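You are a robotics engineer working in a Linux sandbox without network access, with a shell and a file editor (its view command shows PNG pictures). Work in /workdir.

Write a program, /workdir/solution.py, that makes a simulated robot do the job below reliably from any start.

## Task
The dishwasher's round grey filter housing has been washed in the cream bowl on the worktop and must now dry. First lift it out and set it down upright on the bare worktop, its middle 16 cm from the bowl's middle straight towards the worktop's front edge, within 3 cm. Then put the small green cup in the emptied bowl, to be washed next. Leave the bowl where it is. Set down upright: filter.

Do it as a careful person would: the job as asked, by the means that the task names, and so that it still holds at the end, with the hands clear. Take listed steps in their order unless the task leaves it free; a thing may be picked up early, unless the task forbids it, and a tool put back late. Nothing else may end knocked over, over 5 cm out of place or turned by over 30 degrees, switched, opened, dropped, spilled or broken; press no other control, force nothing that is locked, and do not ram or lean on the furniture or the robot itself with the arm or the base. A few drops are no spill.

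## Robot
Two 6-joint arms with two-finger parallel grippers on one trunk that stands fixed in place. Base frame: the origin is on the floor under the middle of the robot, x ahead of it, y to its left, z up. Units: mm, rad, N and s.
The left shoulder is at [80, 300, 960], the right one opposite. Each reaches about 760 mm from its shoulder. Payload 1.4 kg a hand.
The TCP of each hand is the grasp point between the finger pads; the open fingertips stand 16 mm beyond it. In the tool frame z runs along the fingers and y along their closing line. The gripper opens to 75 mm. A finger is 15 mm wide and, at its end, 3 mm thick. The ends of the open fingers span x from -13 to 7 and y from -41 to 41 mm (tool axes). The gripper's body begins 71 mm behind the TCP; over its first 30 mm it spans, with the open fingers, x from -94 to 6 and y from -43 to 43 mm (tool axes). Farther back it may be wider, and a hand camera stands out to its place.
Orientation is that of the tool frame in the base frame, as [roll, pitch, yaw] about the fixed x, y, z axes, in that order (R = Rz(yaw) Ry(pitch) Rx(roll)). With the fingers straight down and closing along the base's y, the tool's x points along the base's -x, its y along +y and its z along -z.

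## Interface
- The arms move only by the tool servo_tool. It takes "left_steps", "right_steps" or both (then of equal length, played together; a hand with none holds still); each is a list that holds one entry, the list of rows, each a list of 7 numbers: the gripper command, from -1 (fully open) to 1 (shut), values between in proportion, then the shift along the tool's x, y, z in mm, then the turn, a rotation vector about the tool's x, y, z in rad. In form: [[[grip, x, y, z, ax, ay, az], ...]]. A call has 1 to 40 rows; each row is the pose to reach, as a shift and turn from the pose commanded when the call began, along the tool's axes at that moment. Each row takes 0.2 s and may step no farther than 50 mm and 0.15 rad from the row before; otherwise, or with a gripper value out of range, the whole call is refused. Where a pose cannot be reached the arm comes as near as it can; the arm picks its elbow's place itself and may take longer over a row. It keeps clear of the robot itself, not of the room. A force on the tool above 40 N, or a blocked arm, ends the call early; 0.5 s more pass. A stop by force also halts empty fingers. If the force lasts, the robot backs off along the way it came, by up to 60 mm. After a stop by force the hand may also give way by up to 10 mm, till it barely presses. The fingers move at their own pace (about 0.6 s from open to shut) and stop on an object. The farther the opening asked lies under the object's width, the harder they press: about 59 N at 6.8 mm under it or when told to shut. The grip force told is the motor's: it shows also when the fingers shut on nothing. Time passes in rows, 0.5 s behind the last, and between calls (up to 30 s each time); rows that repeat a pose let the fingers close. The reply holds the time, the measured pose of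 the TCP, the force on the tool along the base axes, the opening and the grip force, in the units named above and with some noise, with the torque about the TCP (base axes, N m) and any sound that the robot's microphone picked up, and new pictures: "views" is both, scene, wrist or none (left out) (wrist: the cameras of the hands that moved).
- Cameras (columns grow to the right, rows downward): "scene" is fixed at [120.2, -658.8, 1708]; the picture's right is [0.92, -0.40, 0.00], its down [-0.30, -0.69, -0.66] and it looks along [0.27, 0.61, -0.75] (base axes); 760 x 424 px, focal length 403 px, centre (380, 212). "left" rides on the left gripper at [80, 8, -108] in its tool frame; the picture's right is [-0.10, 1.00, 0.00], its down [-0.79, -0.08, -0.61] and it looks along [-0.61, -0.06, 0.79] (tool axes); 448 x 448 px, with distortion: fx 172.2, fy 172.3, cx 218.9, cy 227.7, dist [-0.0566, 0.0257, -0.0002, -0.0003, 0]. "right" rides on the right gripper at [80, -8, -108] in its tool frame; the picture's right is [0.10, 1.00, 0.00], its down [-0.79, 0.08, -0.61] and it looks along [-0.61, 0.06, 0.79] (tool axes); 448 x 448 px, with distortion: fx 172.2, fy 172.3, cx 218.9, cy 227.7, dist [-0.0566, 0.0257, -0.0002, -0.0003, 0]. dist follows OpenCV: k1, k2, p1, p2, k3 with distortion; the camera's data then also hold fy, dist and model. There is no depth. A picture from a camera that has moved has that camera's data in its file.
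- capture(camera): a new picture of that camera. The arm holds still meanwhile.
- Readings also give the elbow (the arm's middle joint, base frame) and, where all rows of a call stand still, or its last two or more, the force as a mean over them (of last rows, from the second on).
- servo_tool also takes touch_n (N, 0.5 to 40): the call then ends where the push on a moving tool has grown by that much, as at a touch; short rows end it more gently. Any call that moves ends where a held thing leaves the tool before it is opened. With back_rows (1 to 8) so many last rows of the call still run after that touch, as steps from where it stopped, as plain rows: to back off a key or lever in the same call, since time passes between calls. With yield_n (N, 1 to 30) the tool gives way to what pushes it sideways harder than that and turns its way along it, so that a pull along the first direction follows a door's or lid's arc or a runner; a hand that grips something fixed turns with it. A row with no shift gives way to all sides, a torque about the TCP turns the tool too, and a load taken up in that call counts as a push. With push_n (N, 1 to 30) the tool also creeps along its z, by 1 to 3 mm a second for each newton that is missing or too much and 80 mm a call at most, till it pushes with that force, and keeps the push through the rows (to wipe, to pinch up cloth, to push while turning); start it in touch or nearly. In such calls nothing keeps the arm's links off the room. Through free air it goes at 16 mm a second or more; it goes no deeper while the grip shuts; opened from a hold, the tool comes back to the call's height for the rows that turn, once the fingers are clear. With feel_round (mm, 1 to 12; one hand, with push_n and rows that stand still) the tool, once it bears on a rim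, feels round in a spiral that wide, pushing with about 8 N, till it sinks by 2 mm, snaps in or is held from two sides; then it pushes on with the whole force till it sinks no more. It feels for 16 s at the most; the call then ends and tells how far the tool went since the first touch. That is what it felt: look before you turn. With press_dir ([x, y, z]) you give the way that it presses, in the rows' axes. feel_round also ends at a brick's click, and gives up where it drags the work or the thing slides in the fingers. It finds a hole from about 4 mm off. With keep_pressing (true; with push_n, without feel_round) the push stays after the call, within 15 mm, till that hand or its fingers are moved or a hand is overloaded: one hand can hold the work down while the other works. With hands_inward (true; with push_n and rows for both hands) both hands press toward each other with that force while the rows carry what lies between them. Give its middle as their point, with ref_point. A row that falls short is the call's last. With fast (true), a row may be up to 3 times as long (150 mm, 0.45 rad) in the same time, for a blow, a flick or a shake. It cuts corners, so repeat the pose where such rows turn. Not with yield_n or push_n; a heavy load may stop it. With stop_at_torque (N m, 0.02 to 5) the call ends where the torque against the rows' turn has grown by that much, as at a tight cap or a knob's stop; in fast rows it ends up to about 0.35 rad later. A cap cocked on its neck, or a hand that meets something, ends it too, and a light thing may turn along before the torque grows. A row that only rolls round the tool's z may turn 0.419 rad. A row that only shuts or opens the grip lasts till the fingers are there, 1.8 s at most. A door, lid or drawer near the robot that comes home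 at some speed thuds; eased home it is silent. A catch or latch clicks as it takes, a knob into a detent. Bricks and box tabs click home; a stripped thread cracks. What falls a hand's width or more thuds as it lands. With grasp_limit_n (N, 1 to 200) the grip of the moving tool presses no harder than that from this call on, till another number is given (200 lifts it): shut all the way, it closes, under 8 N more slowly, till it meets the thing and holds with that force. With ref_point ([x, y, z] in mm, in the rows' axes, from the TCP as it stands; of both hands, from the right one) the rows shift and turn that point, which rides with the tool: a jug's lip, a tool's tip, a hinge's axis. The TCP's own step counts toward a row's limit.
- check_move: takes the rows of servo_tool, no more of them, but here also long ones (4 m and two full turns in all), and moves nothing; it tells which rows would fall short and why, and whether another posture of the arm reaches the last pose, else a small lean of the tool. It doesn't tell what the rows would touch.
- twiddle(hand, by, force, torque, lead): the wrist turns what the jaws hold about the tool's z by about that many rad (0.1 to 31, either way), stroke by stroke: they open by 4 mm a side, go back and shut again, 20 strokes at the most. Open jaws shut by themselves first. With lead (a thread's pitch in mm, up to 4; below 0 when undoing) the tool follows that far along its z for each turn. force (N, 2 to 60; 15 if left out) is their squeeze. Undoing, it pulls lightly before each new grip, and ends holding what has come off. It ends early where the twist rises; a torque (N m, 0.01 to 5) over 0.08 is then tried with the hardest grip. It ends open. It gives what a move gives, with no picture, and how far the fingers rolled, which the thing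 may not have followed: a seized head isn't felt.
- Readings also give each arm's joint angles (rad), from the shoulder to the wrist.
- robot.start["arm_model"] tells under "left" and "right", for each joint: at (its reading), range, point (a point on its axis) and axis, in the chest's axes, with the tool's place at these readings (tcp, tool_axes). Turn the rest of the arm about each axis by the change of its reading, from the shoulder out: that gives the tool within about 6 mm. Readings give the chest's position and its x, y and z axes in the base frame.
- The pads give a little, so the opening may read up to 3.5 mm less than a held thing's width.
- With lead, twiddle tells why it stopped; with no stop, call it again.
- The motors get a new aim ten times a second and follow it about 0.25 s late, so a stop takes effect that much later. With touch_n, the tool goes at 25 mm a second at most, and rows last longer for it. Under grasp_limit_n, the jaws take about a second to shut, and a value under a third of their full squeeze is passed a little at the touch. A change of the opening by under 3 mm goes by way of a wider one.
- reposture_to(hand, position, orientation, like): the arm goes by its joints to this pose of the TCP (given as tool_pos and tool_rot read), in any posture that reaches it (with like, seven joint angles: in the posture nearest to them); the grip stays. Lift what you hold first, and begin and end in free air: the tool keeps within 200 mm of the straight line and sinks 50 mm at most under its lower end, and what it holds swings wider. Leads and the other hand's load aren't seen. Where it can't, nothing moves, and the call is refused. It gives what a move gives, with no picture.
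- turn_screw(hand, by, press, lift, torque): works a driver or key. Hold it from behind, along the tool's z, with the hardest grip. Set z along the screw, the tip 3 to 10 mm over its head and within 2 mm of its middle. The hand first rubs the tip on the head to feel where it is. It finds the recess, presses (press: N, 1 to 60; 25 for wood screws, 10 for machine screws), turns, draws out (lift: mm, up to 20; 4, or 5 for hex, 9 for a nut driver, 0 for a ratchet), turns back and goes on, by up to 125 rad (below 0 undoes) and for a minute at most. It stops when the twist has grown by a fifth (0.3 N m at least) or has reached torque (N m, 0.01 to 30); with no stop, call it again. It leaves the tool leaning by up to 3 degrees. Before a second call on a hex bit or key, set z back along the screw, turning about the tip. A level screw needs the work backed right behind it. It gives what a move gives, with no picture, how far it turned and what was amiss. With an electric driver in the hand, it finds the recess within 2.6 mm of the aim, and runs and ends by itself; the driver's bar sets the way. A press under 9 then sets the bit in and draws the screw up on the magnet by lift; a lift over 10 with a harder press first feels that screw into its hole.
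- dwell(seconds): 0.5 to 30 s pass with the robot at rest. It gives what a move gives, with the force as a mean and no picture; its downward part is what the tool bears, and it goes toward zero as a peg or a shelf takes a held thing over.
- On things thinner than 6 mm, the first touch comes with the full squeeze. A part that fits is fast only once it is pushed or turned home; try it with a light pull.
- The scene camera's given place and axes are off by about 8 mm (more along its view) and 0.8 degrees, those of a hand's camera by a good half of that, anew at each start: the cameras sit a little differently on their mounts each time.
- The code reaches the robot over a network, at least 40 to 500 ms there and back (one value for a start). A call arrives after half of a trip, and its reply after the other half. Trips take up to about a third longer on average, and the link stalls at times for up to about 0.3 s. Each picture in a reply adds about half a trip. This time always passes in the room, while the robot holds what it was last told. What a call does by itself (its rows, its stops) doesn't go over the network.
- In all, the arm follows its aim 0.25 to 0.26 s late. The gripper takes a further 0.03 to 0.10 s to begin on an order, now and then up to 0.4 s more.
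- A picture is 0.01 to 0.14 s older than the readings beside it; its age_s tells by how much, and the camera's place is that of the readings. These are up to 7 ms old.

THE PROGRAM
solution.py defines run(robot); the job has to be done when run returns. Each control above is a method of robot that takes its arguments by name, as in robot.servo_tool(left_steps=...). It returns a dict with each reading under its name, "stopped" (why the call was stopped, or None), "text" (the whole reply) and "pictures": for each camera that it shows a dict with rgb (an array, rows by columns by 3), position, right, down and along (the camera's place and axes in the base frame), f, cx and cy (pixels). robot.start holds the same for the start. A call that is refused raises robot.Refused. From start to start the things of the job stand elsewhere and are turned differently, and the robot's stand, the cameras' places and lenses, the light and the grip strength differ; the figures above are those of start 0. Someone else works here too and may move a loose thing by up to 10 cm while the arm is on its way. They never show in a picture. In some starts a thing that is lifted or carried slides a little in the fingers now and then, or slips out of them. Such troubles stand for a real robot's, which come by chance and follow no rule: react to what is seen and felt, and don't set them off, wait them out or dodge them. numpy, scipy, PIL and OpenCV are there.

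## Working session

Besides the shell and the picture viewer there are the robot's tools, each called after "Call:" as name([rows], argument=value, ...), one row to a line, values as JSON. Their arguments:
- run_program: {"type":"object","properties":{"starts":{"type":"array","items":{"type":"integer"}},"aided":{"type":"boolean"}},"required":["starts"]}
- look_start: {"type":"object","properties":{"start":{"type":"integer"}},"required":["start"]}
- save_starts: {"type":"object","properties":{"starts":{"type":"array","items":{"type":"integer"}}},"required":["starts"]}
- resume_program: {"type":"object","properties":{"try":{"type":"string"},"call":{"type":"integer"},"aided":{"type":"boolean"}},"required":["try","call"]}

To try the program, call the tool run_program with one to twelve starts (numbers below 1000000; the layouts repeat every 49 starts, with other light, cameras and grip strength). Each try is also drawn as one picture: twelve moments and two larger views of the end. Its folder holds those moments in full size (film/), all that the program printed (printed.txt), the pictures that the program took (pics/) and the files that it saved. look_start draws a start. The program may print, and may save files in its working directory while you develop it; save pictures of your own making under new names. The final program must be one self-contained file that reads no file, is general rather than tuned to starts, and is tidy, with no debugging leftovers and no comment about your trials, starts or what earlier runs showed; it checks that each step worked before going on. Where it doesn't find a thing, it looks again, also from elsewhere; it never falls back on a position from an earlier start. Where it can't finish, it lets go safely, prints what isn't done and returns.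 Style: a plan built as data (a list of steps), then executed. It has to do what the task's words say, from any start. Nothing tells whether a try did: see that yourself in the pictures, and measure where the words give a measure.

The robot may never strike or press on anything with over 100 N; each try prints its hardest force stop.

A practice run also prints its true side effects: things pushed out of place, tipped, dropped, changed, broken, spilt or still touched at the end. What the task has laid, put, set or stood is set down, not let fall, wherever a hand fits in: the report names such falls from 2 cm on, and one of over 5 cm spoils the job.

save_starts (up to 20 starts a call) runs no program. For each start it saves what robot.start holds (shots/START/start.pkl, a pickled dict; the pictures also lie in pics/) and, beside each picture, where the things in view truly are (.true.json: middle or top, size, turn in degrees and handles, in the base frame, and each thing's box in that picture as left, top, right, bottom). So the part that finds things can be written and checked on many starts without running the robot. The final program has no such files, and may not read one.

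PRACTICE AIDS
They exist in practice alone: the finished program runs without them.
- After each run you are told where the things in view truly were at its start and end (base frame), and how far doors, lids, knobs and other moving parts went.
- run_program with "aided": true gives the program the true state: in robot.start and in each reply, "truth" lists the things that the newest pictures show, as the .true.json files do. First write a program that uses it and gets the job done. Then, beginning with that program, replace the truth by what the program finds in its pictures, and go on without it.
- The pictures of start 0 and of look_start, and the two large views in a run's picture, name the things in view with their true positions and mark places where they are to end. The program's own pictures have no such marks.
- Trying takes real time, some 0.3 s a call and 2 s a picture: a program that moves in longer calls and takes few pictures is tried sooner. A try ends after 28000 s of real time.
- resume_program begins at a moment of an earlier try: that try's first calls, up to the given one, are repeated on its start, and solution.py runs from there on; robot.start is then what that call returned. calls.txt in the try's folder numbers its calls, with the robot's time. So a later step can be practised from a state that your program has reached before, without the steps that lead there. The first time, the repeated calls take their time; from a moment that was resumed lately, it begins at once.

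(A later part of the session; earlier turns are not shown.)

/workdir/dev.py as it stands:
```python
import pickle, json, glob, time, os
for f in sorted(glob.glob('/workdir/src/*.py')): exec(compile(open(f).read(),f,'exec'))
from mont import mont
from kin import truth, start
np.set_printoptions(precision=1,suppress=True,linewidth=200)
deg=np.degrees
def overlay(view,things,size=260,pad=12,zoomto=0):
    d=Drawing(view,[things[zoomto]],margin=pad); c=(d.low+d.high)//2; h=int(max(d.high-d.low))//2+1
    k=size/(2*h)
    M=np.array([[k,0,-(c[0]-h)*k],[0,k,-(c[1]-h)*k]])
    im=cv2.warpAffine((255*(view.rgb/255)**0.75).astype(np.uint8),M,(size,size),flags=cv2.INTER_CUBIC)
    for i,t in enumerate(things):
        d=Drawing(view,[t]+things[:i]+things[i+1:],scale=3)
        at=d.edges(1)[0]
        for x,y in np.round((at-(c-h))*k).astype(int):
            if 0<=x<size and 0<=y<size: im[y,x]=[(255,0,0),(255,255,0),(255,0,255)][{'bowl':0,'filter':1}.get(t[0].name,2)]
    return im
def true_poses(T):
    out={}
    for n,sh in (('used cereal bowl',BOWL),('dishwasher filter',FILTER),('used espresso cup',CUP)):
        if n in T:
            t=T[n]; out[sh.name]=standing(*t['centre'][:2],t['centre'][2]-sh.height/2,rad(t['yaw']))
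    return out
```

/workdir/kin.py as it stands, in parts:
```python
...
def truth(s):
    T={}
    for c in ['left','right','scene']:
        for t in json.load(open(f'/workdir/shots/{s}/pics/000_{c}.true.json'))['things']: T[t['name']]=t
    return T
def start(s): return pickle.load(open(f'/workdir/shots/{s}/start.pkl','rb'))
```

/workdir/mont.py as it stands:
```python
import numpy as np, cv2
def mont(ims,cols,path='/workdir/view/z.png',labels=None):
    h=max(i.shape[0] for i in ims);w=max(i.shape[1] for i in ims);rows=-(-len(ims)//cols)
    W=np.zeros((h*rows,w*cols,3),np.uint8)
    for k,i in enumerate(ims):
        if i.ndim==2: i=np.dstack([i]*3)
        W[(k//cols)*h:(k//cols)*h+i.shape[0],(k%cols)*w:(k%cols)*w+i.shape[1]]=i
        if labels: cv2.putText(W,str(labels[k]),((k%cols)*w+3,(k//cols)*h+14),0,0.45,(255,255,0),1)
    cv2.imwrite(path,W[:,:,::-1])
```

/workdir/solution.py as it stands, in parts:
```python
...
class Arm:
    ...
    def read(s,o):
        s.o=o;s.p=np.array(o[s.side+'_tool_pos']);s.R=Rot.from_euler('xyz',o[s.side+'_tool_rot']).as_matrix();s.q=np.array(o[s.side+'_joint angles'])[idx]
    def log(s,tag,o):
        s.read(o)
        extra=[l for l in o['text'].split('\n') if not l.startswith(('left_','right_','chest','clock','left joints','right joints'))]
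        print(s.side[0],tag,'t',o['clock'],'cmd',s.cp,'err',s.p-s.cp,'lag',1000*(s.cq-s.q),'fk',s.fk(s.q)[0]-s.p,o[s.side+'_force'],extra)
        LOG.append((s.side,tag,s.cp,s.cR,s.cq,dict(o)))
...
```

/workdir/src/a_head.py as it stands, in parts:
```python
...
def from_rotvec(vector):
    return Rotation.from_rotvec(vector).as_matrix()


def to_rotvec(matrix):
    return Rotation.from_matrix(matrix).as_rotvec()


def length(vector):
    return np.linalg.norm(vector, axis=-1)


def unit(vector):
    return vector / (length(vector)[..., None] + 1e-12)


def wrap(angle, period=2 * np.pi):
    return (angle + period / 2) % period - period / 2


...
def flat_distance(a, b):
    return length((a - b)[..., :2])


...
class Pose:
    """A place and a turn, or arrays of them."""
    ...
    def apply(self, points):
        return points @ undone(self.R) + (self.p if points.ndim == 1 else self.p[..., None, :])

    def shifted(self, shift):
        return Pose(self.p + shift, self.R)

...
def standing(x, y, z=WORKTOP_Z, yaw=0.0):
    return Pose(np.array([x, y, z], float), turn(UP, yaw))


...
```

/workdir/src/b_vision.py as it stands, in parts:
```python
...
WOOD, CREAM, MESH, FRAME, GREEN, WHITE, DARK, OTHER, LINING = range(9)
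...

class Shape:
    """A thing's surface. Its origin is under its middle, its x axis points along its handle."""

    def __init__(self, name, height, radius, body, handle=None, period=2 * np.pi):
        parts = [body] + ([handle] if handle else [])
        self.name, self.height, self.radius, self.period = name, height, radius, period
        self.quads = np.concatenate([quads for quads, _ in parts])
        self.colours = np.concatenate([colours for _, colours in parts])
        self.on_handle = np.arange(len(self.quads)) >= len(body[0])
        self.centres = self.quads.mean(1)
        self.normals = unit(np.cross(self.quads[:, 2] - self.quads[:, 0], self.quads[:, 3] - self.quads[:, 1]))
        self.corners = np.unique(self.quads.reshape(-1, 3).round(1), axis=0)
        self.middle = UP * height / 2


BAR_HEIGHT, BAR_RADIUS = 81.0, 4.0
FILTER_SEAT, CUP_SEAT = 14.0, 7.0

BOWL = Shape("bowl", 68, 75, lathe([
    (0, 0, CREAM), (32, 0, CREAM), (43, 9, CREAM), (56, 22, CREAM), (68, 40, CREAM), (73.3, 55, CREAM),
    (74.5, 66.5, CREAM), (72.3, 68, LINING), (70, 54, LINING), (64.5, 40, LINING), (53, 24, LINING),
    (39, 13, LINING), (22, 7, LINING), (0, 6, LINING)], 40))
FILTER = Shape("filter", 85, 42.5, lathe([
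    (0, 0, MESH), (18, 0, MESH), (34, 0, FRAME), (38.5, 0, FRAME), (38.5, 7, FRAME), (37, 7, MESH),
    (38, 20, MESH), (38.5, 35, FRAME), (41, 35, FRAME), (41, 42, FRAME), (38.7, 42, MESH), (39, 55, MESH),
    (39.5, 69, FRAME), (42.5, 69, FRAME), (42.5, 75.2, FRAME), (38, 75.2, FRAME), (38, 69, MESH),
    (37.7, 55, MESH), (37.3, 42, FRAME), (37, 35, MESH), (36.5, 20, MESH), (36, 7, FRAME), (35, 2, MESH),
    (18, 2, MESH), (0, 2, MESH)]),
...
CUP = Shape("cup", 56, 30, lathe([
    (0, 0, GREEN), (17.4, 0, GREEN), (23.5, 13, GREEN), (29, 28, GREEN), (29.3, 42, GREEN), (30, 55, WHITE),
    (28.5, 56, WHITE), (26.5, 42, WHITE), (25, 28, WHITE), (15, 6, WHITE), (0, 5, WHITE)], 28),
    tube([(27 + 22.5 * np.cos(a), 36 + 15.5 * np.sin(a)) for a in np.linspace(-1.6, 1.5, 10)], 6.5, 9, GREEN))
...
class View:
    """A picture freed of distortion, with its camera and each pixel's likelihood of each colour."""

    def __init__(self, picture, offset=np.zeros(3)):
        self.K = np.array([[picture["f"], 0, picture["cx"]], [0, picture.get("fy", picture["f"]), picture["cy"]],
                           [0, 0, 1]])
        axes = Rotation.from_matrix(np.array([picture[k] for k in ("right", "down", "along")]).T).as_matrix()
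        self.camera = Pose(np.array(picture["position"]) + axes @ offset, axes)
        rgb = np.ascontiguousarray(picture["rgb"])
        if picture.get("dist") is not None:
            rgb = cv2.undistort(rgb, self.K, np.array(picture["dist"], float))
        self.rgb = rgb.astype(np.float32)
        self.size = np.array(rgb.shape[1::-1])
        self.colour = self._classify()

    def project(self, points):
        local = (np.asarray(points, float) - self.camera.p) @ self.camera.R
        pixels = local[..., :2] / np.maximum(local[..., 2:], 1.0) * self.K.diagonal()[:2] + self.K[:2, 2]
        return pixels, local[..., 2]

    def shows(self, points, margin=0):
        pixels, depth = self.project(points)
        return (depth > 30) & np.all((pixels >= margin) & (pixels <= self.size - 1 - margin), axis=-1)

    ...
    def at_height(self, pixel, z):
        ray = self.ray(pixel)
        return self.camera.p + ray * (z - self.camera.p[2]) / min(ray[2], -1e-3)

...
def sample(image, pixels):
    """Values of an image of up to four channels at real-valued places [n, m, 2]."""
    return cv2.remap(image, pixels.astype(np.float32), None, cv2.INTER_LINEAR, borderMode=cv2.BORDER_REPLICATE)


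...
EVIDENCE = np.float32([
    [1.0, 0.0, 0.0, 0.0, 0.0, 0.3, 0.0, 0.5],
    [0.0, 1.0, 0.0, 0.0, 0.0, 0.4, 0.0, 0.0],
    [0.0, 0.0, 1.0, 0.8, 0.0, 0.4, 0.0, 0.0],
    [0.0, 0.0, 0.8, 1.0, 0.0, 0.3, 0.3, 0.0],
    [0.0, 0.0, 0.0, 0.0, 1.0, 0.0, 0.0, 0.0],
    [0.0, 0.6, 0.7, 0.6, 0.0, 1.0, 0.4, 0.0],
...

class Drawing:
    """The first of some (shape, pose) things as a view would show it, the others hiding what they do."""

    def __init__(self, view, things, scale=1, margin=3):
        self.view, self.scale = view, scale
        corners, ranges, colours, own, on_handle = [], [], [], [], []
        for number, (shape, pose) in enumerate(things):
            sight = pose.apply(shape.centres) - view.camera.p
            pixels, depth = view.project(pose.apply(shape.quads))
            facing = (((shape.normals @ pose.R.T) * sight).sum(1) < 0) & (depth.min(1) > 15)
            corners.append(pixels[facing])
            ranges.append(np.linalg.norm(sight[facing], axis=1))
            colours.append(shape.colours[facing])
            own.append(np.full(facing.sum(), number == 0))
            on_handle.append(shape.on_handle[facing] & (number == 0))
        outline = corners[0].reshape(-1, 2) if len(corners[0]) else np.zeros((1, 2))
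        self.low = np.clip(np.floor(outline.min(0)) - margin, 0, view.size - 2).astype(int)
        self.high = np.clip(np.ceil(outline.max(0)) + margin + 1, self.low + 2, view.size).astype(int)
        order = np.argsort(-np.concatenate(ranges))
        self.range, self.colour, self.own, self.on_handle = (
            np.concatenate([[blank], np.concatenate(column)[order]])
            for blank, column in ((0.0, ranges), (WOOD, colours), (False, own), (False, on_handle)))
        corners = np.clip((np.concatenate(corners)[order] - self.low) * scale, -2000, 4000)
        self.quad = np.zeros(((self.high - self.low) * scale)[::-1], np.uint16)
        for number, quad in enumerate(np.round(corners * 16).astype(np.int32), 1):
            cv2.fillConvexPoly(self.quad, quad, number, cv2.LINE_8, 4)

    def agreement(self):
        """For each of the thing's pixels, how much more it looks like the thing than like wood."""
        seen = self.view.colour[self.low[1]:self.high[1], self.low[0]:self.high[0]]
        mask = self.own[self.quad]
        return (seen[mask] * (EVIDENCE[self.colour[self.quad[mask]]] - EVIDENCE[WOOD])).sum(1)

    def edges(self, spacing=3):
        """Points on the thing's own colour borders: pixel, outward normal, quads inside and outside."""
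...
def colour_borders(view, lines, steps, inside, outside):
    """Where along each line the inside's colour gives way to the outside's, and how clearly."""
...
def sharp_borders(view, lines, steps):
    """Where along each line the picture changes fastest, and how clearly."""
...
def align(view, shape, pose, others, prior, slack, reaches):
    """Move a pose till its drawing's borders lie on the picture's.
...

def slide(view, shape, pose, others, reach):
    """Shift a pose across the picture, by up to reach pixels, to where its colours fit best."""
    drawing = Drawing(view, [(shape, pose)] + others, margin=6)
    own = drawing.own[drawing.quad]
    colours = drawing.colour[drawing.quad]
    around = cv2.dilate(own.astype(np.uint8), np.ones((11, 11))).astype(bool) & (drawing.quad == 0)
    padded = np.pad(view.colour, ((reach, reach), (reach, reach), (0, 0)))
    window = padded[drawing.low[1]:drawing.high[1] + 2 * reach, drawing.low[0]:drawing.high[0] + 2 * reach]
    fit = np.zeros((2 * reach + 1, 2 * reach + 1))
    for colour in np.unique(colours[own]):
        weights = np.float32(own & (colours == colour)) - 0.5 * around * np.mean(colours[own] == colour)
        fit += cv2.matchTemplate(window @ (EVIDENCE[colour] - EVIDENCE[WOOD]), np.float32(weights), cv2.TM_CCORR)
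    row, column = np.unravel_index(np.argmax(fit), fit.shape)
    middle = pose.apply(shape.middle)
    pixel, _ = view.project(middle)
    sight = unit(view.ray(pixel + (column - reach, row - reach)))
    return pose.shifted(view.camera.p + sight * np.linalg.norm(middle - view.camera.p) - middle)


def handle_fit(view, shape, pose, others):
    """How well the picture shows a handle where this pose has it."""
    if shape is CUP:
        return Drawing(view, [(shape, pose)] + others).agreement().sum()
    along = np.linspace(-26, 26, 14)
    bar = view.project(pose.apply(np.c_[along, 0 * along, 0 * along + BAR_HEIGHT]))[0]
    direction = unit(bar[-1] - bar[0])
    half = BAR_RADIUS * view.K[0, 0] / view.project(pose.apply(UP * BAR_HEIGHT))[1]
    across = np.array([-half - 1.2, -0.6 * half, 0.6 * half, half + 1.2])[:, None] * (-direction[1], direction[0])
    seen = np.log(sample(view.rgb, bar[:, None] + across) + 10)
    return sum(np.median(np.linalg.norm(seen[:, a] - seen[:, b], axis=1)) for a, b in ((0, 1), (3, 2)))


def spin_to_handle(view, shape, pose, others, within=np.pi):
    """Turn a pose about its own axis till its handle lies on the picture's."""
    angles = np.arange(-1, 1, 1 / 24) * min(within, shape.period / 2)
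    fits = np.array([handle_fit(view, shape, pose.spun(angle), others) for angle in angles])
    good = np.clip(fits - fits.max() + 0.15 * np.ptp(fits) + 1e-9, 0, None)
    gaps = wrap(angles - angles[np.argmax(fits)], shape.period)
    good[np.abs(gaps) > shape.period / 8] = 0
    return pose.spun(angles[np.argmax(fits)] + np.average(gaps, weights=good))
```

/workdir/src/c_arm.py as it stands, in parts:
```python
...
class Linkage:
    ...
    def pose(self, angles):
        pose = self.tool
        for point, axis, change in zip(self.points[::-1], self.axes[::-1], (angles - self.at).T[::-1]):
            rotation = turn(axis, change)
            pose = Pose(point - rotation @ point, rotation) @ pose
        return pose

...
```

```bash
cd /workdir && python - <<'E'
s=open('src/b_vision.py').read()
# camera correction as a pose
s=s.replace('''    def __init__(self, picture, offset=np.zeros(3)):''','''    def __init__(self, picture, correction=standing(0, 0, 0)):''')
s=s.replace('''        axes = Rotation.from_matrix(np.array([picture[k] for k in ("right", "down", "along")]).T).as_matrix()
        self.camera = Pose(np.array(picture["position"]) + axes @ offset, axes)
''','''        axes = from_rotvec(to_rotvec(np.array([picture[k] for k in ("right", "down", "along")]).T))
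        self.camera = correction @ Pose(np.array(picture["position"]), axes)
''')
old=s[s.index('class Shape:'):s.index('BAR_HEIGHT, BAR_RADIUS')]
new='''class Shape:
    """A thing's surface. Its origin is under its middle, its x axis points along its handle."""

    def __init__(self, name, height, radius, *parts, period=2 * np.pi):
        self.name, self.height, self.radius, self.period = name, height, radius, period
        self.quads = np.concatenate([quads for quads, _ in parts])
        self.colours = np.concatenate([colours for _, colours in parts])
        self.centres = self.quads.mean(1)
        self.normals = unit(np.cross(self.quads[:, 2] - self.quads[:, 0], self.quads[:, 3] - self.quads[:, 1]))
        self.corners = np.unique(self.quads.reshape(-1, 3).round(1), axis=0)
        self.middle = UP * height / 2

    def holding(self, shape, pose):
        """This shape with another one fixed in it."""
        return Shape(self.name, self.height, self.radius, (self.quads, self.colours),
                     (pose.apply(shape.quads), shape.colours))


'''
s=s.replace(old,new)
s=s.replace('corners, ranges, colours, own, on_handle = [], [], [], [], []','corners, ranges, colours, own = [], [], [], []')
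s=s.replace('''            on_handle.append(shape.on_handle[facing] & (number == 0))
''','')
s=s.replace('''        self.range, self.colour, self.own, self.on_handle = (
            np.concatenate([[blank], np.concatenate(column)[order]])
            for blank, column in ((0.0, ranges), (WOOD, colours), (False, own), (False, on_handle)))
''','''        self.range, self.colour, self.own = (np.concatenate([[blank], np.concatenate(column)[order]])
                                             for blank, column in ((0.0, ranges), (WOOD, colours), (False, own)))
''')
old=s[s.index('def slide('):s.index('def handle_fit')]
new='''def slide(view, shape, pose, others, distance):
    """Shift a pose over the worktop to where the picture's colours fit it best; also how well they do."""
    middle = pose.apply(shape.middle)
    pixel, depth = view.project(middle)
    reach = int(distance * view.K[0, 0] / depth)
    drawing = Drawing(view, [(shape, pose)] + others, margin=6)
    own = drawing.own[drawing.quad]
    colours = drawing.colour[drawing.quad]
    around = cv2.dilate(own.astype(np.uint8), np.ones((11, 11))).astype(bool) & (drawing.quad == 0)
    low, high = drawing.low - reach, drawing.high + reach
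    window = view.colour[max(low[1], 0):high[1], max(low[0], 0):high[0]]
    window = np.pad(window, [(max(-low[k], 0), max(high[k] - view.size[k], 0)) for k in (1, 0)] + [(0, 0)])
    fit = np.zeros((2 * reach + 1, 2 * reach + 1))
    for colour in np.unique(colours[own]):
        weights = np.float32(own & (colours == colour)) - 0.5 * around * np.mean(colours[own] == colour)
        fit += cv2.matchTemplate(window @ (EVIDENCE[colour] - EVIDENCE[WOOD]), np.float32(weights), cv2.TM_CCORR)
    row, column = np.unravel_index(np.argmax(fit), fit.shape)
    moved = view.at_height(pixel + (column - reach, row - reach), middle[2])
    return fit.max() / (own.sum() + 0.5 * around.sum() + 30), pose.shifted(moved - middle)


def match(view, shape, pose, others):
    """How well a picture bears out a pose, up to 1: by the colours, and by borders where they should be."""
    drawing = Drawing(view, [(shape, pose)] + others, scale=3)
    at, normal, inner, outer = drawing.edges()
    if len(at) < 12:
        return 0.0, 0, 0
    steps = np.arange(-4, 4.1, 0.5)
    lines = at[:, None] + steps[:, None] * normal[:, None]
    offset, clear = sharp_borders(view, lines, steps)
    offset2, clear2 = colour_borders(view, lines, steps, drawing.colour[inner], drawing.colour[outer])
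    return Drawing(view, [(shape, pose)] + others).agreement().mean(), np.mean(clear * (np.abs(offset) < 1.2)), np.mean(clear2 * (np.abs(offset2) < 2.1))


'''
s=s.replace(old,new)
open('src/b_vision.py','w').write(s)
E
cat > t4.py <<'E'
from dev import *
import sys
def cands(view,shape,guess,others,radius,slack,reaches,top=4):
    spacing=length(guess.p-view.camera.p)/6
    steps=spacing*np.arange(-int(radius/spacing+.5),int(radius/spacing+.5)+1)
    tiles=[guess.shifted((x,y,0)) for x,y in itertools.product(steps,steps) if np.hypot(x,y)<radius+spacing/2]
    c=sorted([slide(view,shape,t,others,spacing*.65) for t in tiles if view.shows(t.apply(shape.middle))],key=lambda f:-f[0])
    out=[]
    for sc,p in c:
        if all(flat_distance(p.p,q.p)>shape.radius for _,q,_ in out) and len(out)<top and flat_distance(p.p,guess.p)<radius:
            a=align(view,shape,p,others,p,slack,reaches)
            if shape is CUP: a=spin_to_handle(view,shape,a,others); a=align(view,shape,a,others,p,slack,(3,3))
            out.append((sc,a,match(view,shape,a,others)))
    return out
np.set_printoptions(precision=2)
for s in range(int(sys.argv[1]),40,2):
    S=start(s);T=true_poses(truth(s));v=View(S['pictures']['scene']);t0=time.time()
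    C=BOWL.holding(FILTER,standing(0,0,FILTER_SEAT,rad(90)))
    for sh,n in((C,'bowl'),(CUP,'cup')):
        o=cands(v,sh,standing(550,0),[],520,(40,5,rad(1)),(6,4,3,3))
        ex=''
        if flat_distance(o[0][1].p,T[n].p)<40:
            if n=='cup': ex=f"yaw{deg(wrap(o[0][1].yaw-T[n].yaw)):.0f}"
            else: ex=f"yaw{deg(wrap(spin_to_handle(v,FILTER,o[0][1].shifted(UP*14),[]).yaw-T['filter'].yaw,np.pi)):.0f}"
        print(s,n,ex,' | '.join(f"{sc:.2f} {np.array(m)} d{flat_distance(p.p,T[n].p):.0f}" for sc,p,m in o[:3]),round(time.time()-t0,1))
E
(OMP_NUM_THREADS=1 python t4.py 0 > /tmp/a.txt & OMP_NUM_THREADS=1 python t4.py 1 > /tmp/b.txt; wait); cat /tmp/a.txt /tmp/b.txt | sort -k2,2 -k1,1n
```

```text
0 bowl yaw-3 0.64 [0.67 0.76 0.29] d26 | 0.33 [0.28 0.27 0.01] d556 | 0.32 [0.33 0.2  0.01] d408 0.4
1 bowl yaw-0 0.80 [0.8  0.81 0.43] d10 | 0.32 [0.42 0.14 0.  ] d585 | 0.32 [0.41 0.21 0.  ] d384 0.4
2 bowl yaw1 0.75 [0.77 0.7  0.4 ] d14 | 0.32 [0.36 0.14 0.  ] d721 | 0.29 [0.29 0.26 0.01] d571 0.5
3 bowl yaw21 0.45 [0.43 0.65 0.28] d12 | 0.33 [0.4  0.21 0.03] d111 | 0.27 [0.32 0.17 0.01] d217 0.6
4 bowl yaw7 0.65 [0.71 0.64 0.36] d9 | 0.36 [0.32 0.22 0.01] d352 | 0.08 [-0.02  0.3   0.  ] d559 0.4
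5 bowl yaw37 0.63 [0.75 0.75 0.38] d8 | 0.30 [0.39 0.09 0.  ] d536 | 0.29 [0.39 0.09 0.  ] d513 0.5
6 bowl yaw2 0.78 [0.75 0.72 0.44] d12 | 0.47 [0.36 0.13 0.  ] d498 | 0.33 [0.4  0.18 0.  ] d406 0.5
7 bowl yaw0 0.41 [0.44 0.55 0.21] d10 | 0.40 [0.42 0.1  0.  ] d589 | 0.37 [0.46 0.12 0.  ] d654 0.6
8 bowl yaw-5 0.70 [0.76 0.66 0.35] d1 | 0.28 [0.23 0.17 0.  ] d213 | 0.23 [0.33 0.09 0.  ] d627 0.5
9 bowl yaw2 0.70 [0.72 0.74 0.4 ] d20 | 0.34 [0.38 0.13 0.  ] d658 | 0.34 [0.4  0.18 0.01] d443 0.5
10 bowl yaw9 0.73 [0.69 0.84 0.36] d20 | 0.35 [0.31 0.29 0.02] d405 | 0.30 [0.39 0.15 0.01] d622 0.5
11 bowl yaw-30 0.52 [0.52 0.66 0.31] d17 | 0.26 [0.26 0.2  0.  ] d194 | 0.25 [0.29 0.19 0.02] d70 0.6
12 bowl yaw7 0.77 [0.76 0.72 0.41] d8 | 0.26 [0.26 0.24 0.01] d302 | 0.24 [0.33 0.09 0.  ] d567 0.5
13 bowl yaw4 0.78 [0.76 0.84 0.4 ] d11 | 0.29 [0.3  0.26 0.01] d617 | 0.26 [0.24 0.3  0.01] d535 0.5
14 bowl yaw-1 0.80 [0.76 0.73 0.45] d9 | 0.31 [0.43 0.16 0.01] d689 | 0.31 [0.42 0.32 0.01] d494 0.4
15 bowl yaw1 0.76 [0.79 0.77 0.45] d21 | 0.31 [0.39 0.09 0.  ] d649 | 0.19 [0.12 0.21 0.03] d270 0.4
16 bowl yaw-1 0.67 [0.73 0.76 0.33] d31 | 0.34 [0.4  0.15 0.02] d424 | 0.30 [0.39 0.22 0.01] d531 0.4
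17 bowl yaw26 0.77 [0.75 0.78 0.4 ] d13 | 0.36 [0.44 0.11 0.  ] d612 | 0.33 [0.41 0.19 0.  ] d417 0.5
18 bowl yaw0 0.77 [0.77 0.76 0.45] d15 | 0.38 [0.4  0.13 0.  ] d594 | 0.35 [0.39 0.19 0.01] d347 0.5
19 bowl yaw-0 0.76 [0.74 0.75 0.41] d18 | 0.35 [0.4  0.18 0.02] d408 | 0.33 [0.42 0.2  0.01] d432 0.4
20 bowl yaw4 0.54 [0.49 0.64 0.32] d16 | 0.38 [0.45 0.12 0.  ] d679 | 0.37 [0.45 0.17 0.  ] d514 0.5
21 bowl yaw-3 0.79 [0.73 0.76 0.46] d23 | 0.32 [0.34 0.19 0.03] d323 | 0.31 [0.41 0.26 0.03] d411 0.4
22 bowl yaw-3 0.81 [0.74 0.75 0.47] d11 | 0.34 [0.43 0.14 0.  ] d574 | 0.32 [0.38 0.19 0.01] d337 0.5
23 bowl yaw4 0.57 [0.52 0.63 0.25] d11 | 0.30 [0.4  0.15 0.  ] d510 | 0.20 [0.29 0.24 0.01] d236 0.4
24 bowl yaw-34 0.68 [0.74 0.7  0.4 ] d12 | 0.31 [0.34 0.24 0.01] d289 | 0.06 [0.04 0.13 0.  ] d517 0.3
25 bowl yaw38 0.79 [0.81 0.76 0.43] d19 | 0.30 [0.33 0.2  0.01] d619 | 0.11 [0.11 0.1  0.  ] d533 0.3
26 bowl yaw-0 0.80 [0.77 0.77 0.4 ] d28 | 0.32 [0.44 0.2  0.  ] d580 | 0.31 [0.41 0.23 0.  ] d363 0.4
27 bowl yaw-0 0.58 [0.49 0.56 0.28] d9 | 0.35 [0.43 0.18 0.01] d577 | 0.34 [0.31 0.17 0.02] d519 0.4
28 bowl  0.45 [0.49 0.2  0.  ] d530 | 0.38 [0.24 0.66 0.23] d8 | 0.32 [0.36 0.29 0.01] d352 0.5
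29 bowl yaw2 0.77 [0.73 0.74 0.43] d17 | 0.31 [0.4  0.15 0.01] d647 | 0.30 [0.33 0.26 0.01] d499 0.4
30 bowl yaw0 0.81 [0.8  0.77 0.46] d24 | 0.36 [0.44 0.14 0.01] d438 | 0.34 [0.41 0.23 0.02] d402 0.6
31 bowl yaw0 0.53 [0.42 0.65 0.29] d5 | 0.37 [0.52 0.08 0.  ] d538 | 0.33 [0.44 0.1  0.  ] d612 0.5
32 bowl yaw-10 0.72 [0.71 0.67 0.4 ] d4 | 0.29 [0.29 0.27 0.01] d319 | 0.25 [0.3  0.17 0.  ] d613 0.4
33 bowl yaw2 0.74 [0.79 0.72 0.38] d6 | 0.32 [0.41 0.25 0.  ] d486 | 0.25 [0.35 0.09 0.  ] d707 0.3
34 bowl yaw3 0.81 [0.75 0.77 0.43] d18 | 0.32 [0.36 0.17 0.01] d499 | 0.32 [0.3 0.2 0. ] d483 0.5
35 bowl yaw25 0.77 [0.75 0.78 0.38] d32 | 0.40 [0.46 0.12 0.  ] d642 | 0.36 [0.45 0.11 0.  ] d421 0.5
36 bowl yaw1 0.65 [0.62 0.71 0.19] d14 | 0.38 [0.39 0.21 0.01] d592 | 0.24 [0.32 0.09 0.  ] d574 0.6
37 bowl yaw5 0.81 [0.84 0.81 0.46] d13 | 0.33 [0.4  0.22 0.01] d477 | 0.31 [0.4  0.13 0.  ] d668 0.3
38 bowl yaw-27 0.63 [0.62 0.69 0.41] d25 | 0.32 [0.26 0.56 0.13] d618 | 0.23 [0.23 0.35 0.01] d302 0.4
39 bowl yaw-10 0.80 [0.78 0.76 0.39] d7 | 0.37 [0.31 0.19 0.01] d312 | 0.34 [0.24 0.48 0.06] d711 0.3
0 cup yaw-0 0.54 [0.6  0.73 0.65] d19 | 0.33 [0.15 0.26 0.08] d653 | 0.32 [0.42 0.25 0.14] d184 0.9
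1 cup yaw1 0.49 [0.58 0.8  0.73] d13 | 0.32 [0.34 0.28 0.2 ] d583 | 0.31 [0.54 0.3  0.29] d324 0.9
2 cup yaw-3 0.63 [0.6  0.71 0.79] d10 | 0.39 [0.33 0.44 0.24] d255 | 0.34 [0.49 0.21 0.01] d432 0.9
3 cup yaw2 0.45 [0.37 0.86 0.76] d24 | 0.28 [0.55 0.32 0.  ] d475 | 0.28 [0.29 0.57 0.13] d444 1.0
4 cup yaw-2 0.58 [0.58 0.62 0.61] d23 | 0.31 [0.24 0.55 0.21] d522 | 0.29 [0.4  0.35 0.09] d395 0.9
5 cup yaw-1 0.52 [0.58 0.72 0.77] d19 | 0.30 [0.36 0.53 0.14] d293 | 0.29 [0.28 0.5  0.17] d627 1.0
6 cup yaw2 0.61 [0.7  0.76 0.79] d13 | 0.39 [0.31 0.36 0.14] d362 | 0.27 [0.32 0.24 0.11] d343 1.1
7 cup yaw-0 0.35 [0.29 0.86 0.73] d17 | 0.32 [0.36 0.3  0.03] d405 | 0.32 [0.59 0.34 0.21] d421 1.2
8 cup yaw-1 0.57 [0.59 0.68 0.76] d12 | 0.36 [0.62 0.09 0.12] d422 | 0.34 [0.38 0.38 0.09] d281 0.9
9 cup yaw0 0.54 [0.58 0.72 0.69] d24 | 0.29 [0.35 0.47 0.  ] d477 | 0.23 [0.26 0.37 0.13] d413 0.9
10 cup yaw-4 0.58 [0.64 0.63 0.77] d30 | 0.32 [0.28 0.53 0.21] d531 | 0.29 [0.36 0.55 0.04] d459 0.9
11 cup yaw1 0.44 [0.44 0.74 0.78] d20 | 0.34 [0.64 0.23 0.13] d380 | 0.29 [0.25 0.47 0.05] d413 1.0
12 cup yaw3 0.55 [0.55 0.87 0.76] d17 | 0.33 [0.5  0.31 0.08] d507 | 0.33 [0.36 0.43 0.06] d449 1.0
13 cup yaw3 0.54 [0.55 0.6  0.78] d17 | 0.39 [0.37 0.32 0.21] d93 | 0.33 [0.46 0.38 0.02] d174 0.9
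14 cup  0.32 [0.27 0.6  0.12] d695 | 0.32 [0.38 0.61 0.35] d3 | 0.30 [0.38 0.39 0.09] d231 0.9
15 cup yaw-2 0.47 [0.56 0.45 0.74] d12 | 0.35 [0.38 0.42 0.1 ] d440 | 0.28 [0.32 0.44 0.16] d676 0.8
16 cup yaw1 0.53 [0.58 0.69 0.75] d15 | 0.41 [0.3  0.32 0.23] d709 | 0.28 [0.29 0.48 0.2 ] d439 1.0
17 cup yaw-0 0.51 [0.58 0.74 0.73] d21 | 0.28 [0.31 0.44 0.  ] d615 | 0.27 [0.33 0.39 0.  ] d269 1.0
18 cup yaw-2 0.56 [0.68 0.66 0.78] d6 | 0.29 [0.24 0.5  0.19] d524 | 0.24 [0.26 0.46 0.  ] d510 1.0
19 cup yaw-5 0.50 [0.54 0.64 0.63] d9 | 0.33 [0.21 0.45 0.1 ] d317 | 0.31 [0.24 0.25 0.2 ] d171 0.8
20 cup yaw-1 0.45 [0.41 0.73 0.71] d22 | 0.39 [0.38 0.23 0.07] d288 | 0.26 [0.32 0.4  0.07] d265 1.0
21 cup yaw1 0.63 [0.66 0.86 0.82] d22 | 0.27 [0.24 0.56 0.16] d444 | 0.27 [0.33 0.13 0.06] d338 0.8
22 cup yaw7 0.59 [0.6  0.78 0.73] d11 | 0.28 [0.3  0.36 0.2 ] d470 | 0.26 [0.25 0.3  0.14] d332 1.1
23 cup yaw2 0.44 [0.43 0.72 0.73] d23 | 0.34 [0.37 0.47 0.09] d361 | 0.33 [0.53 0.17 0.07] d458 0.8
24 cup yaw2 0.58 [0.6  0.8  0.83] d22 | 0.36 [0.5  0.33 0.09] d498 | 0.31 [0.34 0.34 0.15] d521 0.6
25 cup yaw1 0.53 [0.55 0.54 0.81] d20 | 0.36 [0.37 0.33 0.12] d351 | 0.31 [0.35 0.61 0.07] d571 0.6
26 cup yaw-7 0.59 [0.6  0.56 0.69] d31 | 0.30 [0.53 0.28 0.06] d397 | 0.30 [0.29 0.56 0.15] d450 0.8
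27 cup yaw3 0.45 [0.43 0.67 0.76] d16 | 0.26 [0.35 0.39 0.02] d204 | 0.24 [0.27 0.26 0.15] d376 0.8
28 cup yaw-167 0.51 [0.51 0.9  0.52] d18 | 0.29 [0.32 0.13 0.  ] d216 | 0.22 [0.24 0.4  0.14] d382 1.1
29 cup  0.36 [0.46 0.17 0.  ] d349 | 0.34 [0.42 0.53 0.44] d11 | 0.32 [0.32 0.34 0.14] d66 0.8
30 cup yaw3 0.56 [0.67 0.77 0.77] d23 | 0.37 [0.34 0.21 0.1 ] d176 | 0.26 [0.29 0.52 0.02] d480 1.1
31 cup yaw101 0.58 [0.5  0.76 0.62] d15 | 0.23 [0.3  0.37 0.15] d344 | 0.22 [0.45 0.15 0.  ] d379 0.8
32 cup yaw2 0.54 [0.44 0.9  0.53] d15 | 0.31 [0.45 0.32 0.12] d516 | 0.31 [0.37 0.52 0.07] d525 0.9
33 cup yaw-1 0.51 [0.63 0.6  0.74] d7 | 0.30 [0.32 0.27 0.15] d430 | 0.28 [0.51 0.27 0.14] d346 0.8
34 cup yaw-1 0.43 [0.56 0.54 0.59] d9 | 0.38 [0.51 0.48 0.18] d421 | 0.32 [0.24 0.58 0.12] d709 1.0
35 cup  0.54 [0.6  0.67 0.71] d40 | 0.35 [0.43 0.45 0.05] d495 | 0.34 [0.33 0.32 0.22] d624 0.8
36 cup yaw3 0.38 [0.48 0.71 0.68] d3 | 0.31 [0.5  0.46 0.03] d215 | 0.30 [0.39 0.4  0.14] d490 1.0
37 cup yaw1 0.49 [0.6  0.68 0.81] d21 | 0.31 [0.34 0.21 0.07] d507 | 0.29 [0.29 0.32 0.17] d672 0.6
38 cup yaw-2 0.52 [0.44 0.73 0.72] d34 | 0.33 [0.29 0.5  0.17] d514 | 0.32 [0.48 0.29 0.05] d541 0.9
39 cup yaw1 0.57 [0.6  0.68 0.75] d10 | 0.38 [0.62 0.28 0.1 ] d350 | 0.34 [0.47 0.33 0.24] d511 0.6
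```

```bash
cd /workdir && cat > t5.py <<'E'
from dev import *
ims=[];lab=[]
for s in (3,5,11,17,24,25,35,38,28,7,31,20):
    S=start(s);T=true_poses(truth(s));v=View(S['pictures']['scene'])
    c=v.project(T['bowl'].p+UP*50)[0].astype(int);h=48
    ims.append(cv2.resize(v.rgb[max(0,c[1]-h):c[1]+h,c[0]-h:c[0]+h].astype(np.uint8),(288,288),interpolation=cv2.INTER_CUBIC));lab.append(s)
for s in (14,29,28,31,7,36):
    S=start(s);T=true_poses(truth(s));v=View(S['pictures']['scene'])
    c=v.project(T['cup'].p+UP*30)[0].astype(int);h=36
    ims.append(cv2.resize(v.rgb[max(0,c[1]-h):c[1]+h,c[0]-h:c[0]+h].astype(np.uint8),(288,288),interpolation=cv2.INTER_CUBIC));lab.append(s)
mont(ims,6,labels=lab)
E
python t5.py
```

```text
(no output)
```

View /workdir/view/z.png

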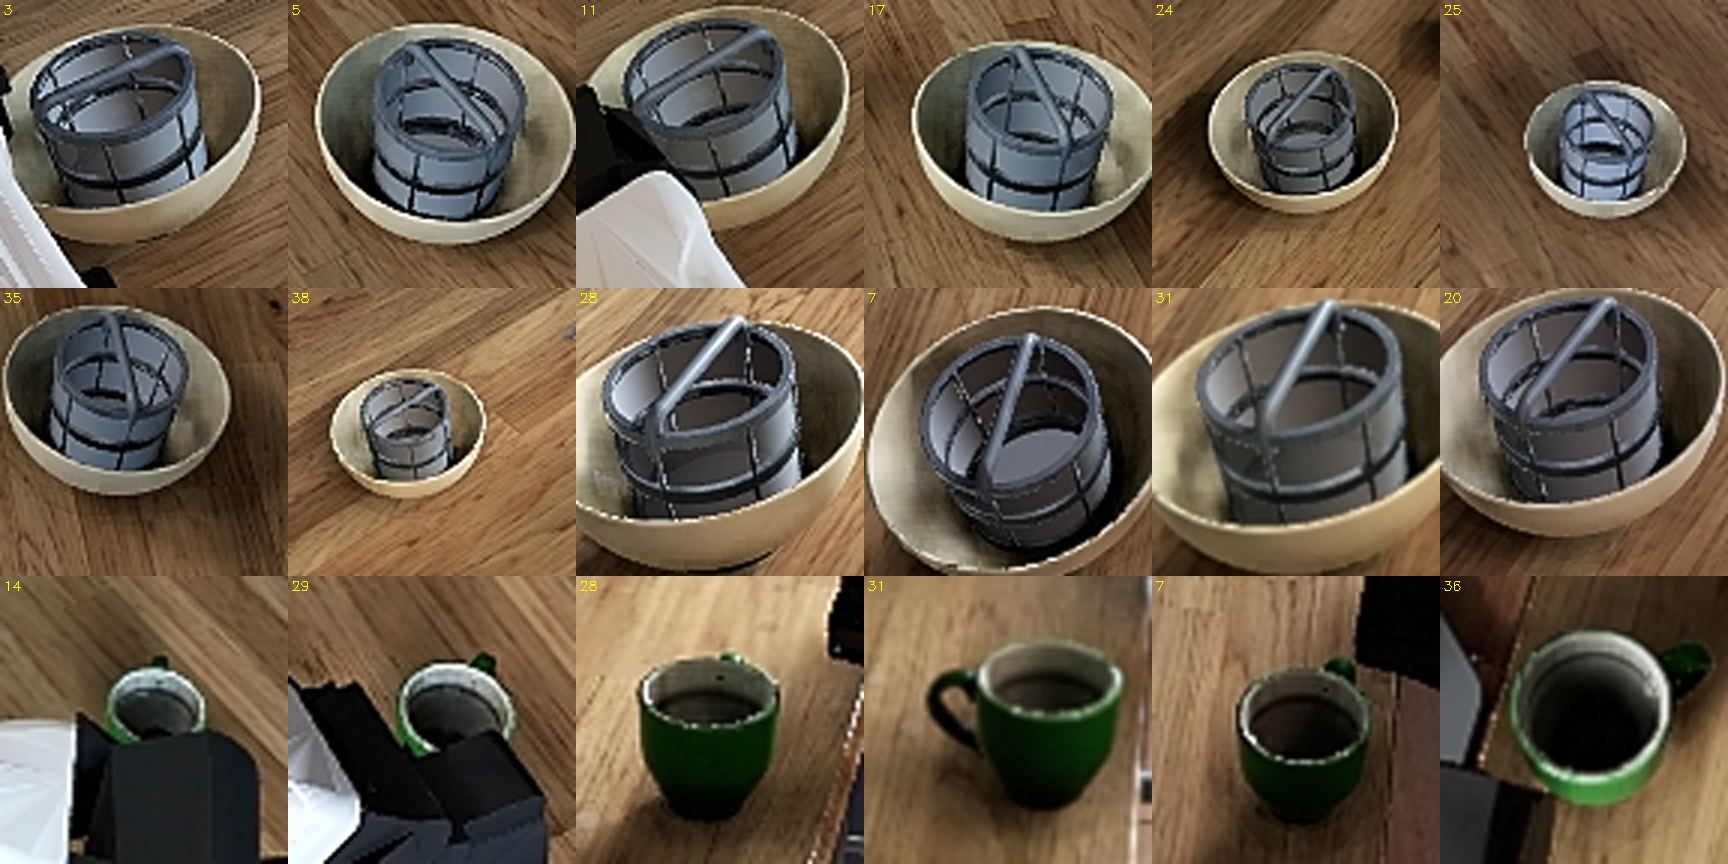

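```bash
cd /workdir && python - <<'E'
s=open('src/b_vision.py').read()
s=s.replace('''    [0.0, 0.0, 0.0, 0.0, 1.0, 0.0, 0.0, 0.0],''','''    [0.0, 0.0, 0.0, 0.0, 1.0, 0.0, 0.4, 0.0],''')
old=s[s.index("    fit = np.zeros((2 * reach + 1"):s.index("def spin_to_handle")]
new='''    fit, total = np.zeros((2 * reach + 1, 2 * reach + 1)), 1.0
    for colour in np.unique(colours[own]):
        lead, part = window @ (EVIDENCE[colour] - EVIDENCE[WOOD]), own & (colours == colour)
        weight = np.sqrt(part.sum())
        fit += weight * cv2.matchTemplate(lead, np.float32(part / part.sum()), cv2.TM_CCORR)
        fit -= weight * cv2.matchTemplate(lead.clip(0), np.float32(around / (around.sum() + 1)), cv2.TM_CCORR)
        total += weight
    row, column = np.unravel_index(np.argmax(fit), fit.shape)
    moved = view.at_height(pixel + (column - reach, row - reach), middle[2])
    return fit.max() / total, pose.shifted(moved - middle)


def match(view, shape, pose, others):
    """The share of a thing's colour borders that a picture shows where this pose has them."""
    drawing = Drawing(view, [(shape, pose)] + others, scale=3)
    at, normal, inner, outer = drawing.edges()
    telling = np.abs(EVIDENCE[drawing.colour[inner]] - EVIDENCE[drawing.colour[outer]]).max(1) > 0.55
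    if telling.sum() < 12:
        return 0.0
    steps = np.arange(-5, 5.1, 0.5)
    lines = (at[:, None] + steps[:, None] * normal[:, None])[telling]
    offset, clear = colour_borders(view, lines, steps, drawing.colour[inner[telling]], drawing.colour[outer[telling]])
    return float(np.mean(clear * (np.abs(offset) < 2.1)))


def handle_fit(view, shape, pose, others):
    """How well the picture shows a handle where this pose has it."""
    if shape is CUP:
        return Drawing(view, [(shape, pose)] + others).agreement().sum()
    ends = view.project(pose.apply(np.array([(-30, 0, BAR_HEIGHT), (30, 0, BAR_HEIGHT)])))[0]
    direction = unit(ends[1] - ends[0])
    half = BAR_RADIUS * view.K[0, 0] / view.project(pose.apply(UP * BAR_HEIGHT))[1]
    across = np.linspace(-1, 1, 17)[:, None] * (1.3 * half + 1.5) * (-direction[1], direction[0])
    strip = np.log(sample(view.rgb, np.linspace(*ends, 24)[:, None] + across).mean(-1) + 10)
    streaks = np.abs(np.median(strip[:, 2:] - strip[:, :-2], axis=0)).mean()
    return streaks / (np.abs(strip[2:] - strip[:-2])[:, 5:-5].mean() + 0.05)


'''
s=s.replace(old,new)
s+='''

def search(view, shape, guess, others, radius, slack):
    """The pose within a radius of a guess that a picture bears out best, and how well it does."""
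    spacing = length(guess.p - view.camera.p) / 6
    steps = spacing * np.arange(-round(radius / spacing), round(radius / spacing) + 1)
    tiles = [guess.shifted((x, y, 0)) for x, y in itertools.product(steps, steps) if np.hypot(x, y) <= radius + spacing / 2]
    rough = [slide(view, shape, tile, others, min(0.65 * spacing, radius)) for tile in tiles
             if view.shows(tile.apply(shape.middle))]
    reaches = (12, 12, 8, 6, 4, 3, 3, 3) if view.K[0, 0] / spacing > 3.5 else (6, 4, 3, 3)
    best, tried = (0.0, guess), []
    for _, pose in sorted(rough, key=lambda found: -found[0]):
        if flat_distance(pose.p, guess.p) > 1.5 * radius or any(flat_distance(pose.p, p) < 15 for p in tried):
            continue
        tried.append(pose.p)
        pose = align(view, shape, pose, others, pose, slack, reaches)
        best = max(best, (match(view, shape, pose, others), pose), key=lambda found: found[0])
        if best[0] > CLEAR_MATCH or len(tried) == 4:
            break
    return best
'''
s=s.replace("class Drawing:","CLEAR_MATCH, FAIR_MATCH = 0.6, 0.4\n\n\nclass Drawing:")
open('src/b_vision.py','w').write(s)
E
cat > t4.py <<'E'
from dev import *
import sys
np.set_printoptions(precision=2)
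for s in range(int(sys.argv[1]),40,2):
    S=start(s);T=true_poses(truth(s));v=View(S['pictures']['scene']);t0=time.time()
    C=BOWL.holding(FILTER,standing(0,0,FILTER_SEAT,rad(90)));out=[]
    for sh,n in((C,'bowl'),(CUP,'cup')):
        m,p=search(v,sh,standing(550,0),[],420,(40,5,rad(1)))
        if n=='cup': ex=f"yaw{deg(wrap(spin_to_handle(v,CUP,p,[]).yaw-T[n].yaw)):4.0f}"
        else: ex=f"yaw{deg(wrap(spin_to_handle(v,FILTER,p.shifted(UP*14),[]).yaw-T['filter'].yaw,np.pi)):4.0f}"
        # best false: blank out the thing
        c=v.project(T[n].apply(sh.middle));v2=View(S['pictures']['scene']);rr=int((sh.radius*1.3+25)*v.K[0,0]/c[1])
        mask=np.zeros(v.rgb.shape[:2],np.uint8);cv2.circle(mask,tuple(c[0].astype(int)),rr,1,-1);v2.colour[mask>0]=np.eye(8)[0];v2.rgb[mask>0]=100
        m2,p2=search(v2,sh,standing(550,0),[],420,(40,5,rad(1)))
        out.append(f"{n} {m:.2f} d{flat_distance(p.p,T[n].p):3.0f} {ex} false {m2:.2f}")
    print(s,' | '.join(out),round(time.time()-t0,1))
E
(OMP_NUM_THREADS=1 python t4.py 0 > /tmp/a.txt & OMP_NUM_THREADS=1 python t4.py 1 > /tmp/b.txt; wait); cat /tmp/a.txt /tmp/b.txt | sort -k1,1n
```

```text
0 bowl 0.56 d 26 yaw  -1 false 0.06 | cup 0.49 d 19 yaw  -1 false 0.19 1.6
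1 bowl 0.96 d 10 yaw  -0 false 0.00 | cup 0.50 d 13 yaw   1 false 0.23 1.1
2 bowl 0.78 d 14 yaw  -0 false 0.01 | cup 0.67 d  8 yaw   1 false 0.16 1.0
3 bowl 0.57 d 12 yaw   2 false 0.01 | cup 0.53 d 25 yaw   2 false 0.09 2.2
4 bowl 0.85 d  9 yaw  -0 false 0.02 | cup 0.53 d 19 yaw  -6 false 0.20 1.1
5 bowl 0.92 d  8 yaw   0 false 0.04 | cup 0.52 d 19 yaw  -1 false 0.08 1.3
6 bowl 0.87 d 12 yaw   0 false 0.02 | cup 0.51 d 12 yaw   2 false 0.22 1.7
7 bowl 0.56 d 10 yaw  -0 false 0.00 | cup 0.18 d421 yaw 102 false 0.18 1.4
8 bowl 0.96 d  1 yaw   2 false 0.01 | cup 0.53 d 13 yaw  -1 false 0.12 1.1
9 bowl 0.81 d 20 yaw   0 false 0.02 | cup 0.52 d 24 yaw   2 false 0.21 1.0
10 bowl 0.72 d 20 yaw  -0 false 0.07 | cup 0.58 d 30 yaw  -3 false 0.24 1.4
11 bowl 0.66 d 17 yaw   1 false 0.01 | cup 0.62 d 20 yaw   1 false 0.13 1.1
12 bowl 0.99 d  8 yaw   1 false 0.03 | cup 0.53 d 19 yaw   3 false 0.20 1.1
13 bowl 0.84 d 11 yaw   1 false 0.01 | cup 0.51 d 16 yaw   3 false 0.20 1.2
14 bowl 0.93 d  9 yaw  -2 false 0.04 | cup 0.26 d  3 yaw 136 false 0.15 0.9
15 bowl 0.93 d 21 yaw  -0 false 0.00 | cup 0.49 d 13 yaw  -2 false 0.15 1.1
16 bowl 0.72 d 31 yaw   0 false 0.02 | cup 0.46 d 14 yaw   0 false 0.17 0.9
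17 bowl 0.86 d 13 yaw   0 false 0.00 | cup 0.54 d 21 yaw   0 false 0.19 1.2
18 bowl 0.90 d 15 yaw   0 false 0.03 | cup 0.57 d  6 yaw  -4 false 0.16 1.1
19 bowl 0.81 d 18 yaw   0 false 0.04 | cup 0.57 d  6 yaw  -5 false 0.20 1.0
20 bowl 0.71 d 16 yaw   0 false 0.02 | cup 0.48 d 21 yaw  -1 false 0.14 1.7
21 bowl 0.90 d 23 yaw   0 false 0.10 | cup 0.61 d 23 yaw   2 false 0.23 1.0
22 bowl 0.94 d 11 yaw  -2 false 0.03 | cup 0.54 d 11 yaw   7 false 0.17 1.5
23 bowl 0.64 d 11 yaw  -0 false 0.01 | cup 0.50 d 23 yaw   2 false 0.15 1.1
24 bowl 0.96 d 12 yaw  -0 false 0.00 | cup 0.57 d 23 yaw   1 false 0.19 1.1
25 bowl 1.00 d 19 yaw   0 false 0.06 | cup 0.48 d 21 yaw  -3 false 0.20 1.0
26 bowl 0.80 d 28 yaw  -0 false 0.02 | cup 0.58 d 34 yaw  -4 false 0.14 1.1
27 bowl 0.67 d  9 yaw  -0 false 0.04 | cup 0.51 d 16 yaw   3 false 0.15 1.6
28 bowl 0.50 d  9 yaw   1 false 0.03 | cup 0.44 d 18 yaw-167 false 0.15 2.0
29 bowl 0.87 d 17 yaw   0 false 0.03 | cup 0.31 d 10 yaw 145 false 0.14 1.1
30 bowl 0.92 d 24 yaw   0 false 0.03 | cup 0.51 d 22 yaw   2 false 0.10 1.8
31 bowl 0.60 d  4 yaw   0 false 0.08 | cup 0.67 d 15 yaw 100 false 0.14 2.4
32 bowl 0.95 d  4 yaw  -0 false 0.08 | cup 0.48 d 15 yaw   7 false 0.26 1.7
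33 bowl 0.78 d  6 yaw   0 false 0.03 | cup 0.50 d  7 yaw  -1 false 0.19 2.0
34 bowl 0.88 d 18 yaw  -0 false 0.03 | cup 0.40 d 10 yaw  -2 false 0.23 1.4
35 bowl 0.88 d 32 yaw   0 false 0.00 | cup 0.50 d 41 yaw  -2 false 0.18 1.5
36 bowl 0.44 d 14 yaw   0 false 0.00 | cup 0.53 d  3 yaw   2 false 0.15 1.6
37 bowl 0.94 d 13 yaw   0 false 0.01 | cup 0.48 d 22 yaw   0 false 0.19 1.3
38 bowl 0.92 d 25 yaw  -0 false 0.25 | cup 0.67 d 34 yaw  -4 false 0.27 0.8
39 bowl 0.97 d  7 yaw  -0 false 0.11 | cup 0.56 d 10 yaw   1 false 0.26 1.5
```

```bash
cd /workdir && cat > t5.py <<'E'
from dev import *
PAL=np.array([(150,100,50),(255,255,120),(150,200,255),(0,0,255),(0,255,0),(255,255,255),(0,0,0),(255,0,255)])
ims=[];lab=[]
def add(v,p,h,l):
    c=v.project(p)[0].astype(int)
    for im in (255*(v.rgb/255)**.7,v.colour@PAL):
        im=cv2.getRectSubPix(im.astype(np.uint8),(2*h,2*h),tuple(map(float,c)))
        ims.append(cv2.resize(im,(200,200),interpolation=cv2.INTER_NEAREST));lab.append(l)
for s in (7,31,34,28,16,0,25,36):
    S=start(s);T=true_poses(truth(s));v=View(S['pictures']['scene'])
    add(v,T['cup'].p+UP*30,32,s)
for s in (29,4,0,33):
    P=true_poses(truth(s))
    for side,tag,p,R,q,o in pickle.load(open(f'runs/005_start{s}/log.pkl','rb')):
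        if side in o.get('pictures',{}) and tag in('cup80','cup25,0,50','cup45,-30,50'):
            add(View(o['pictures'][side]),P['cup'].p+UP*30,70,f'{s} {tag}')
mont(ims,8,labels=lab)
E
python t5.py
```

```text
(no output)
```

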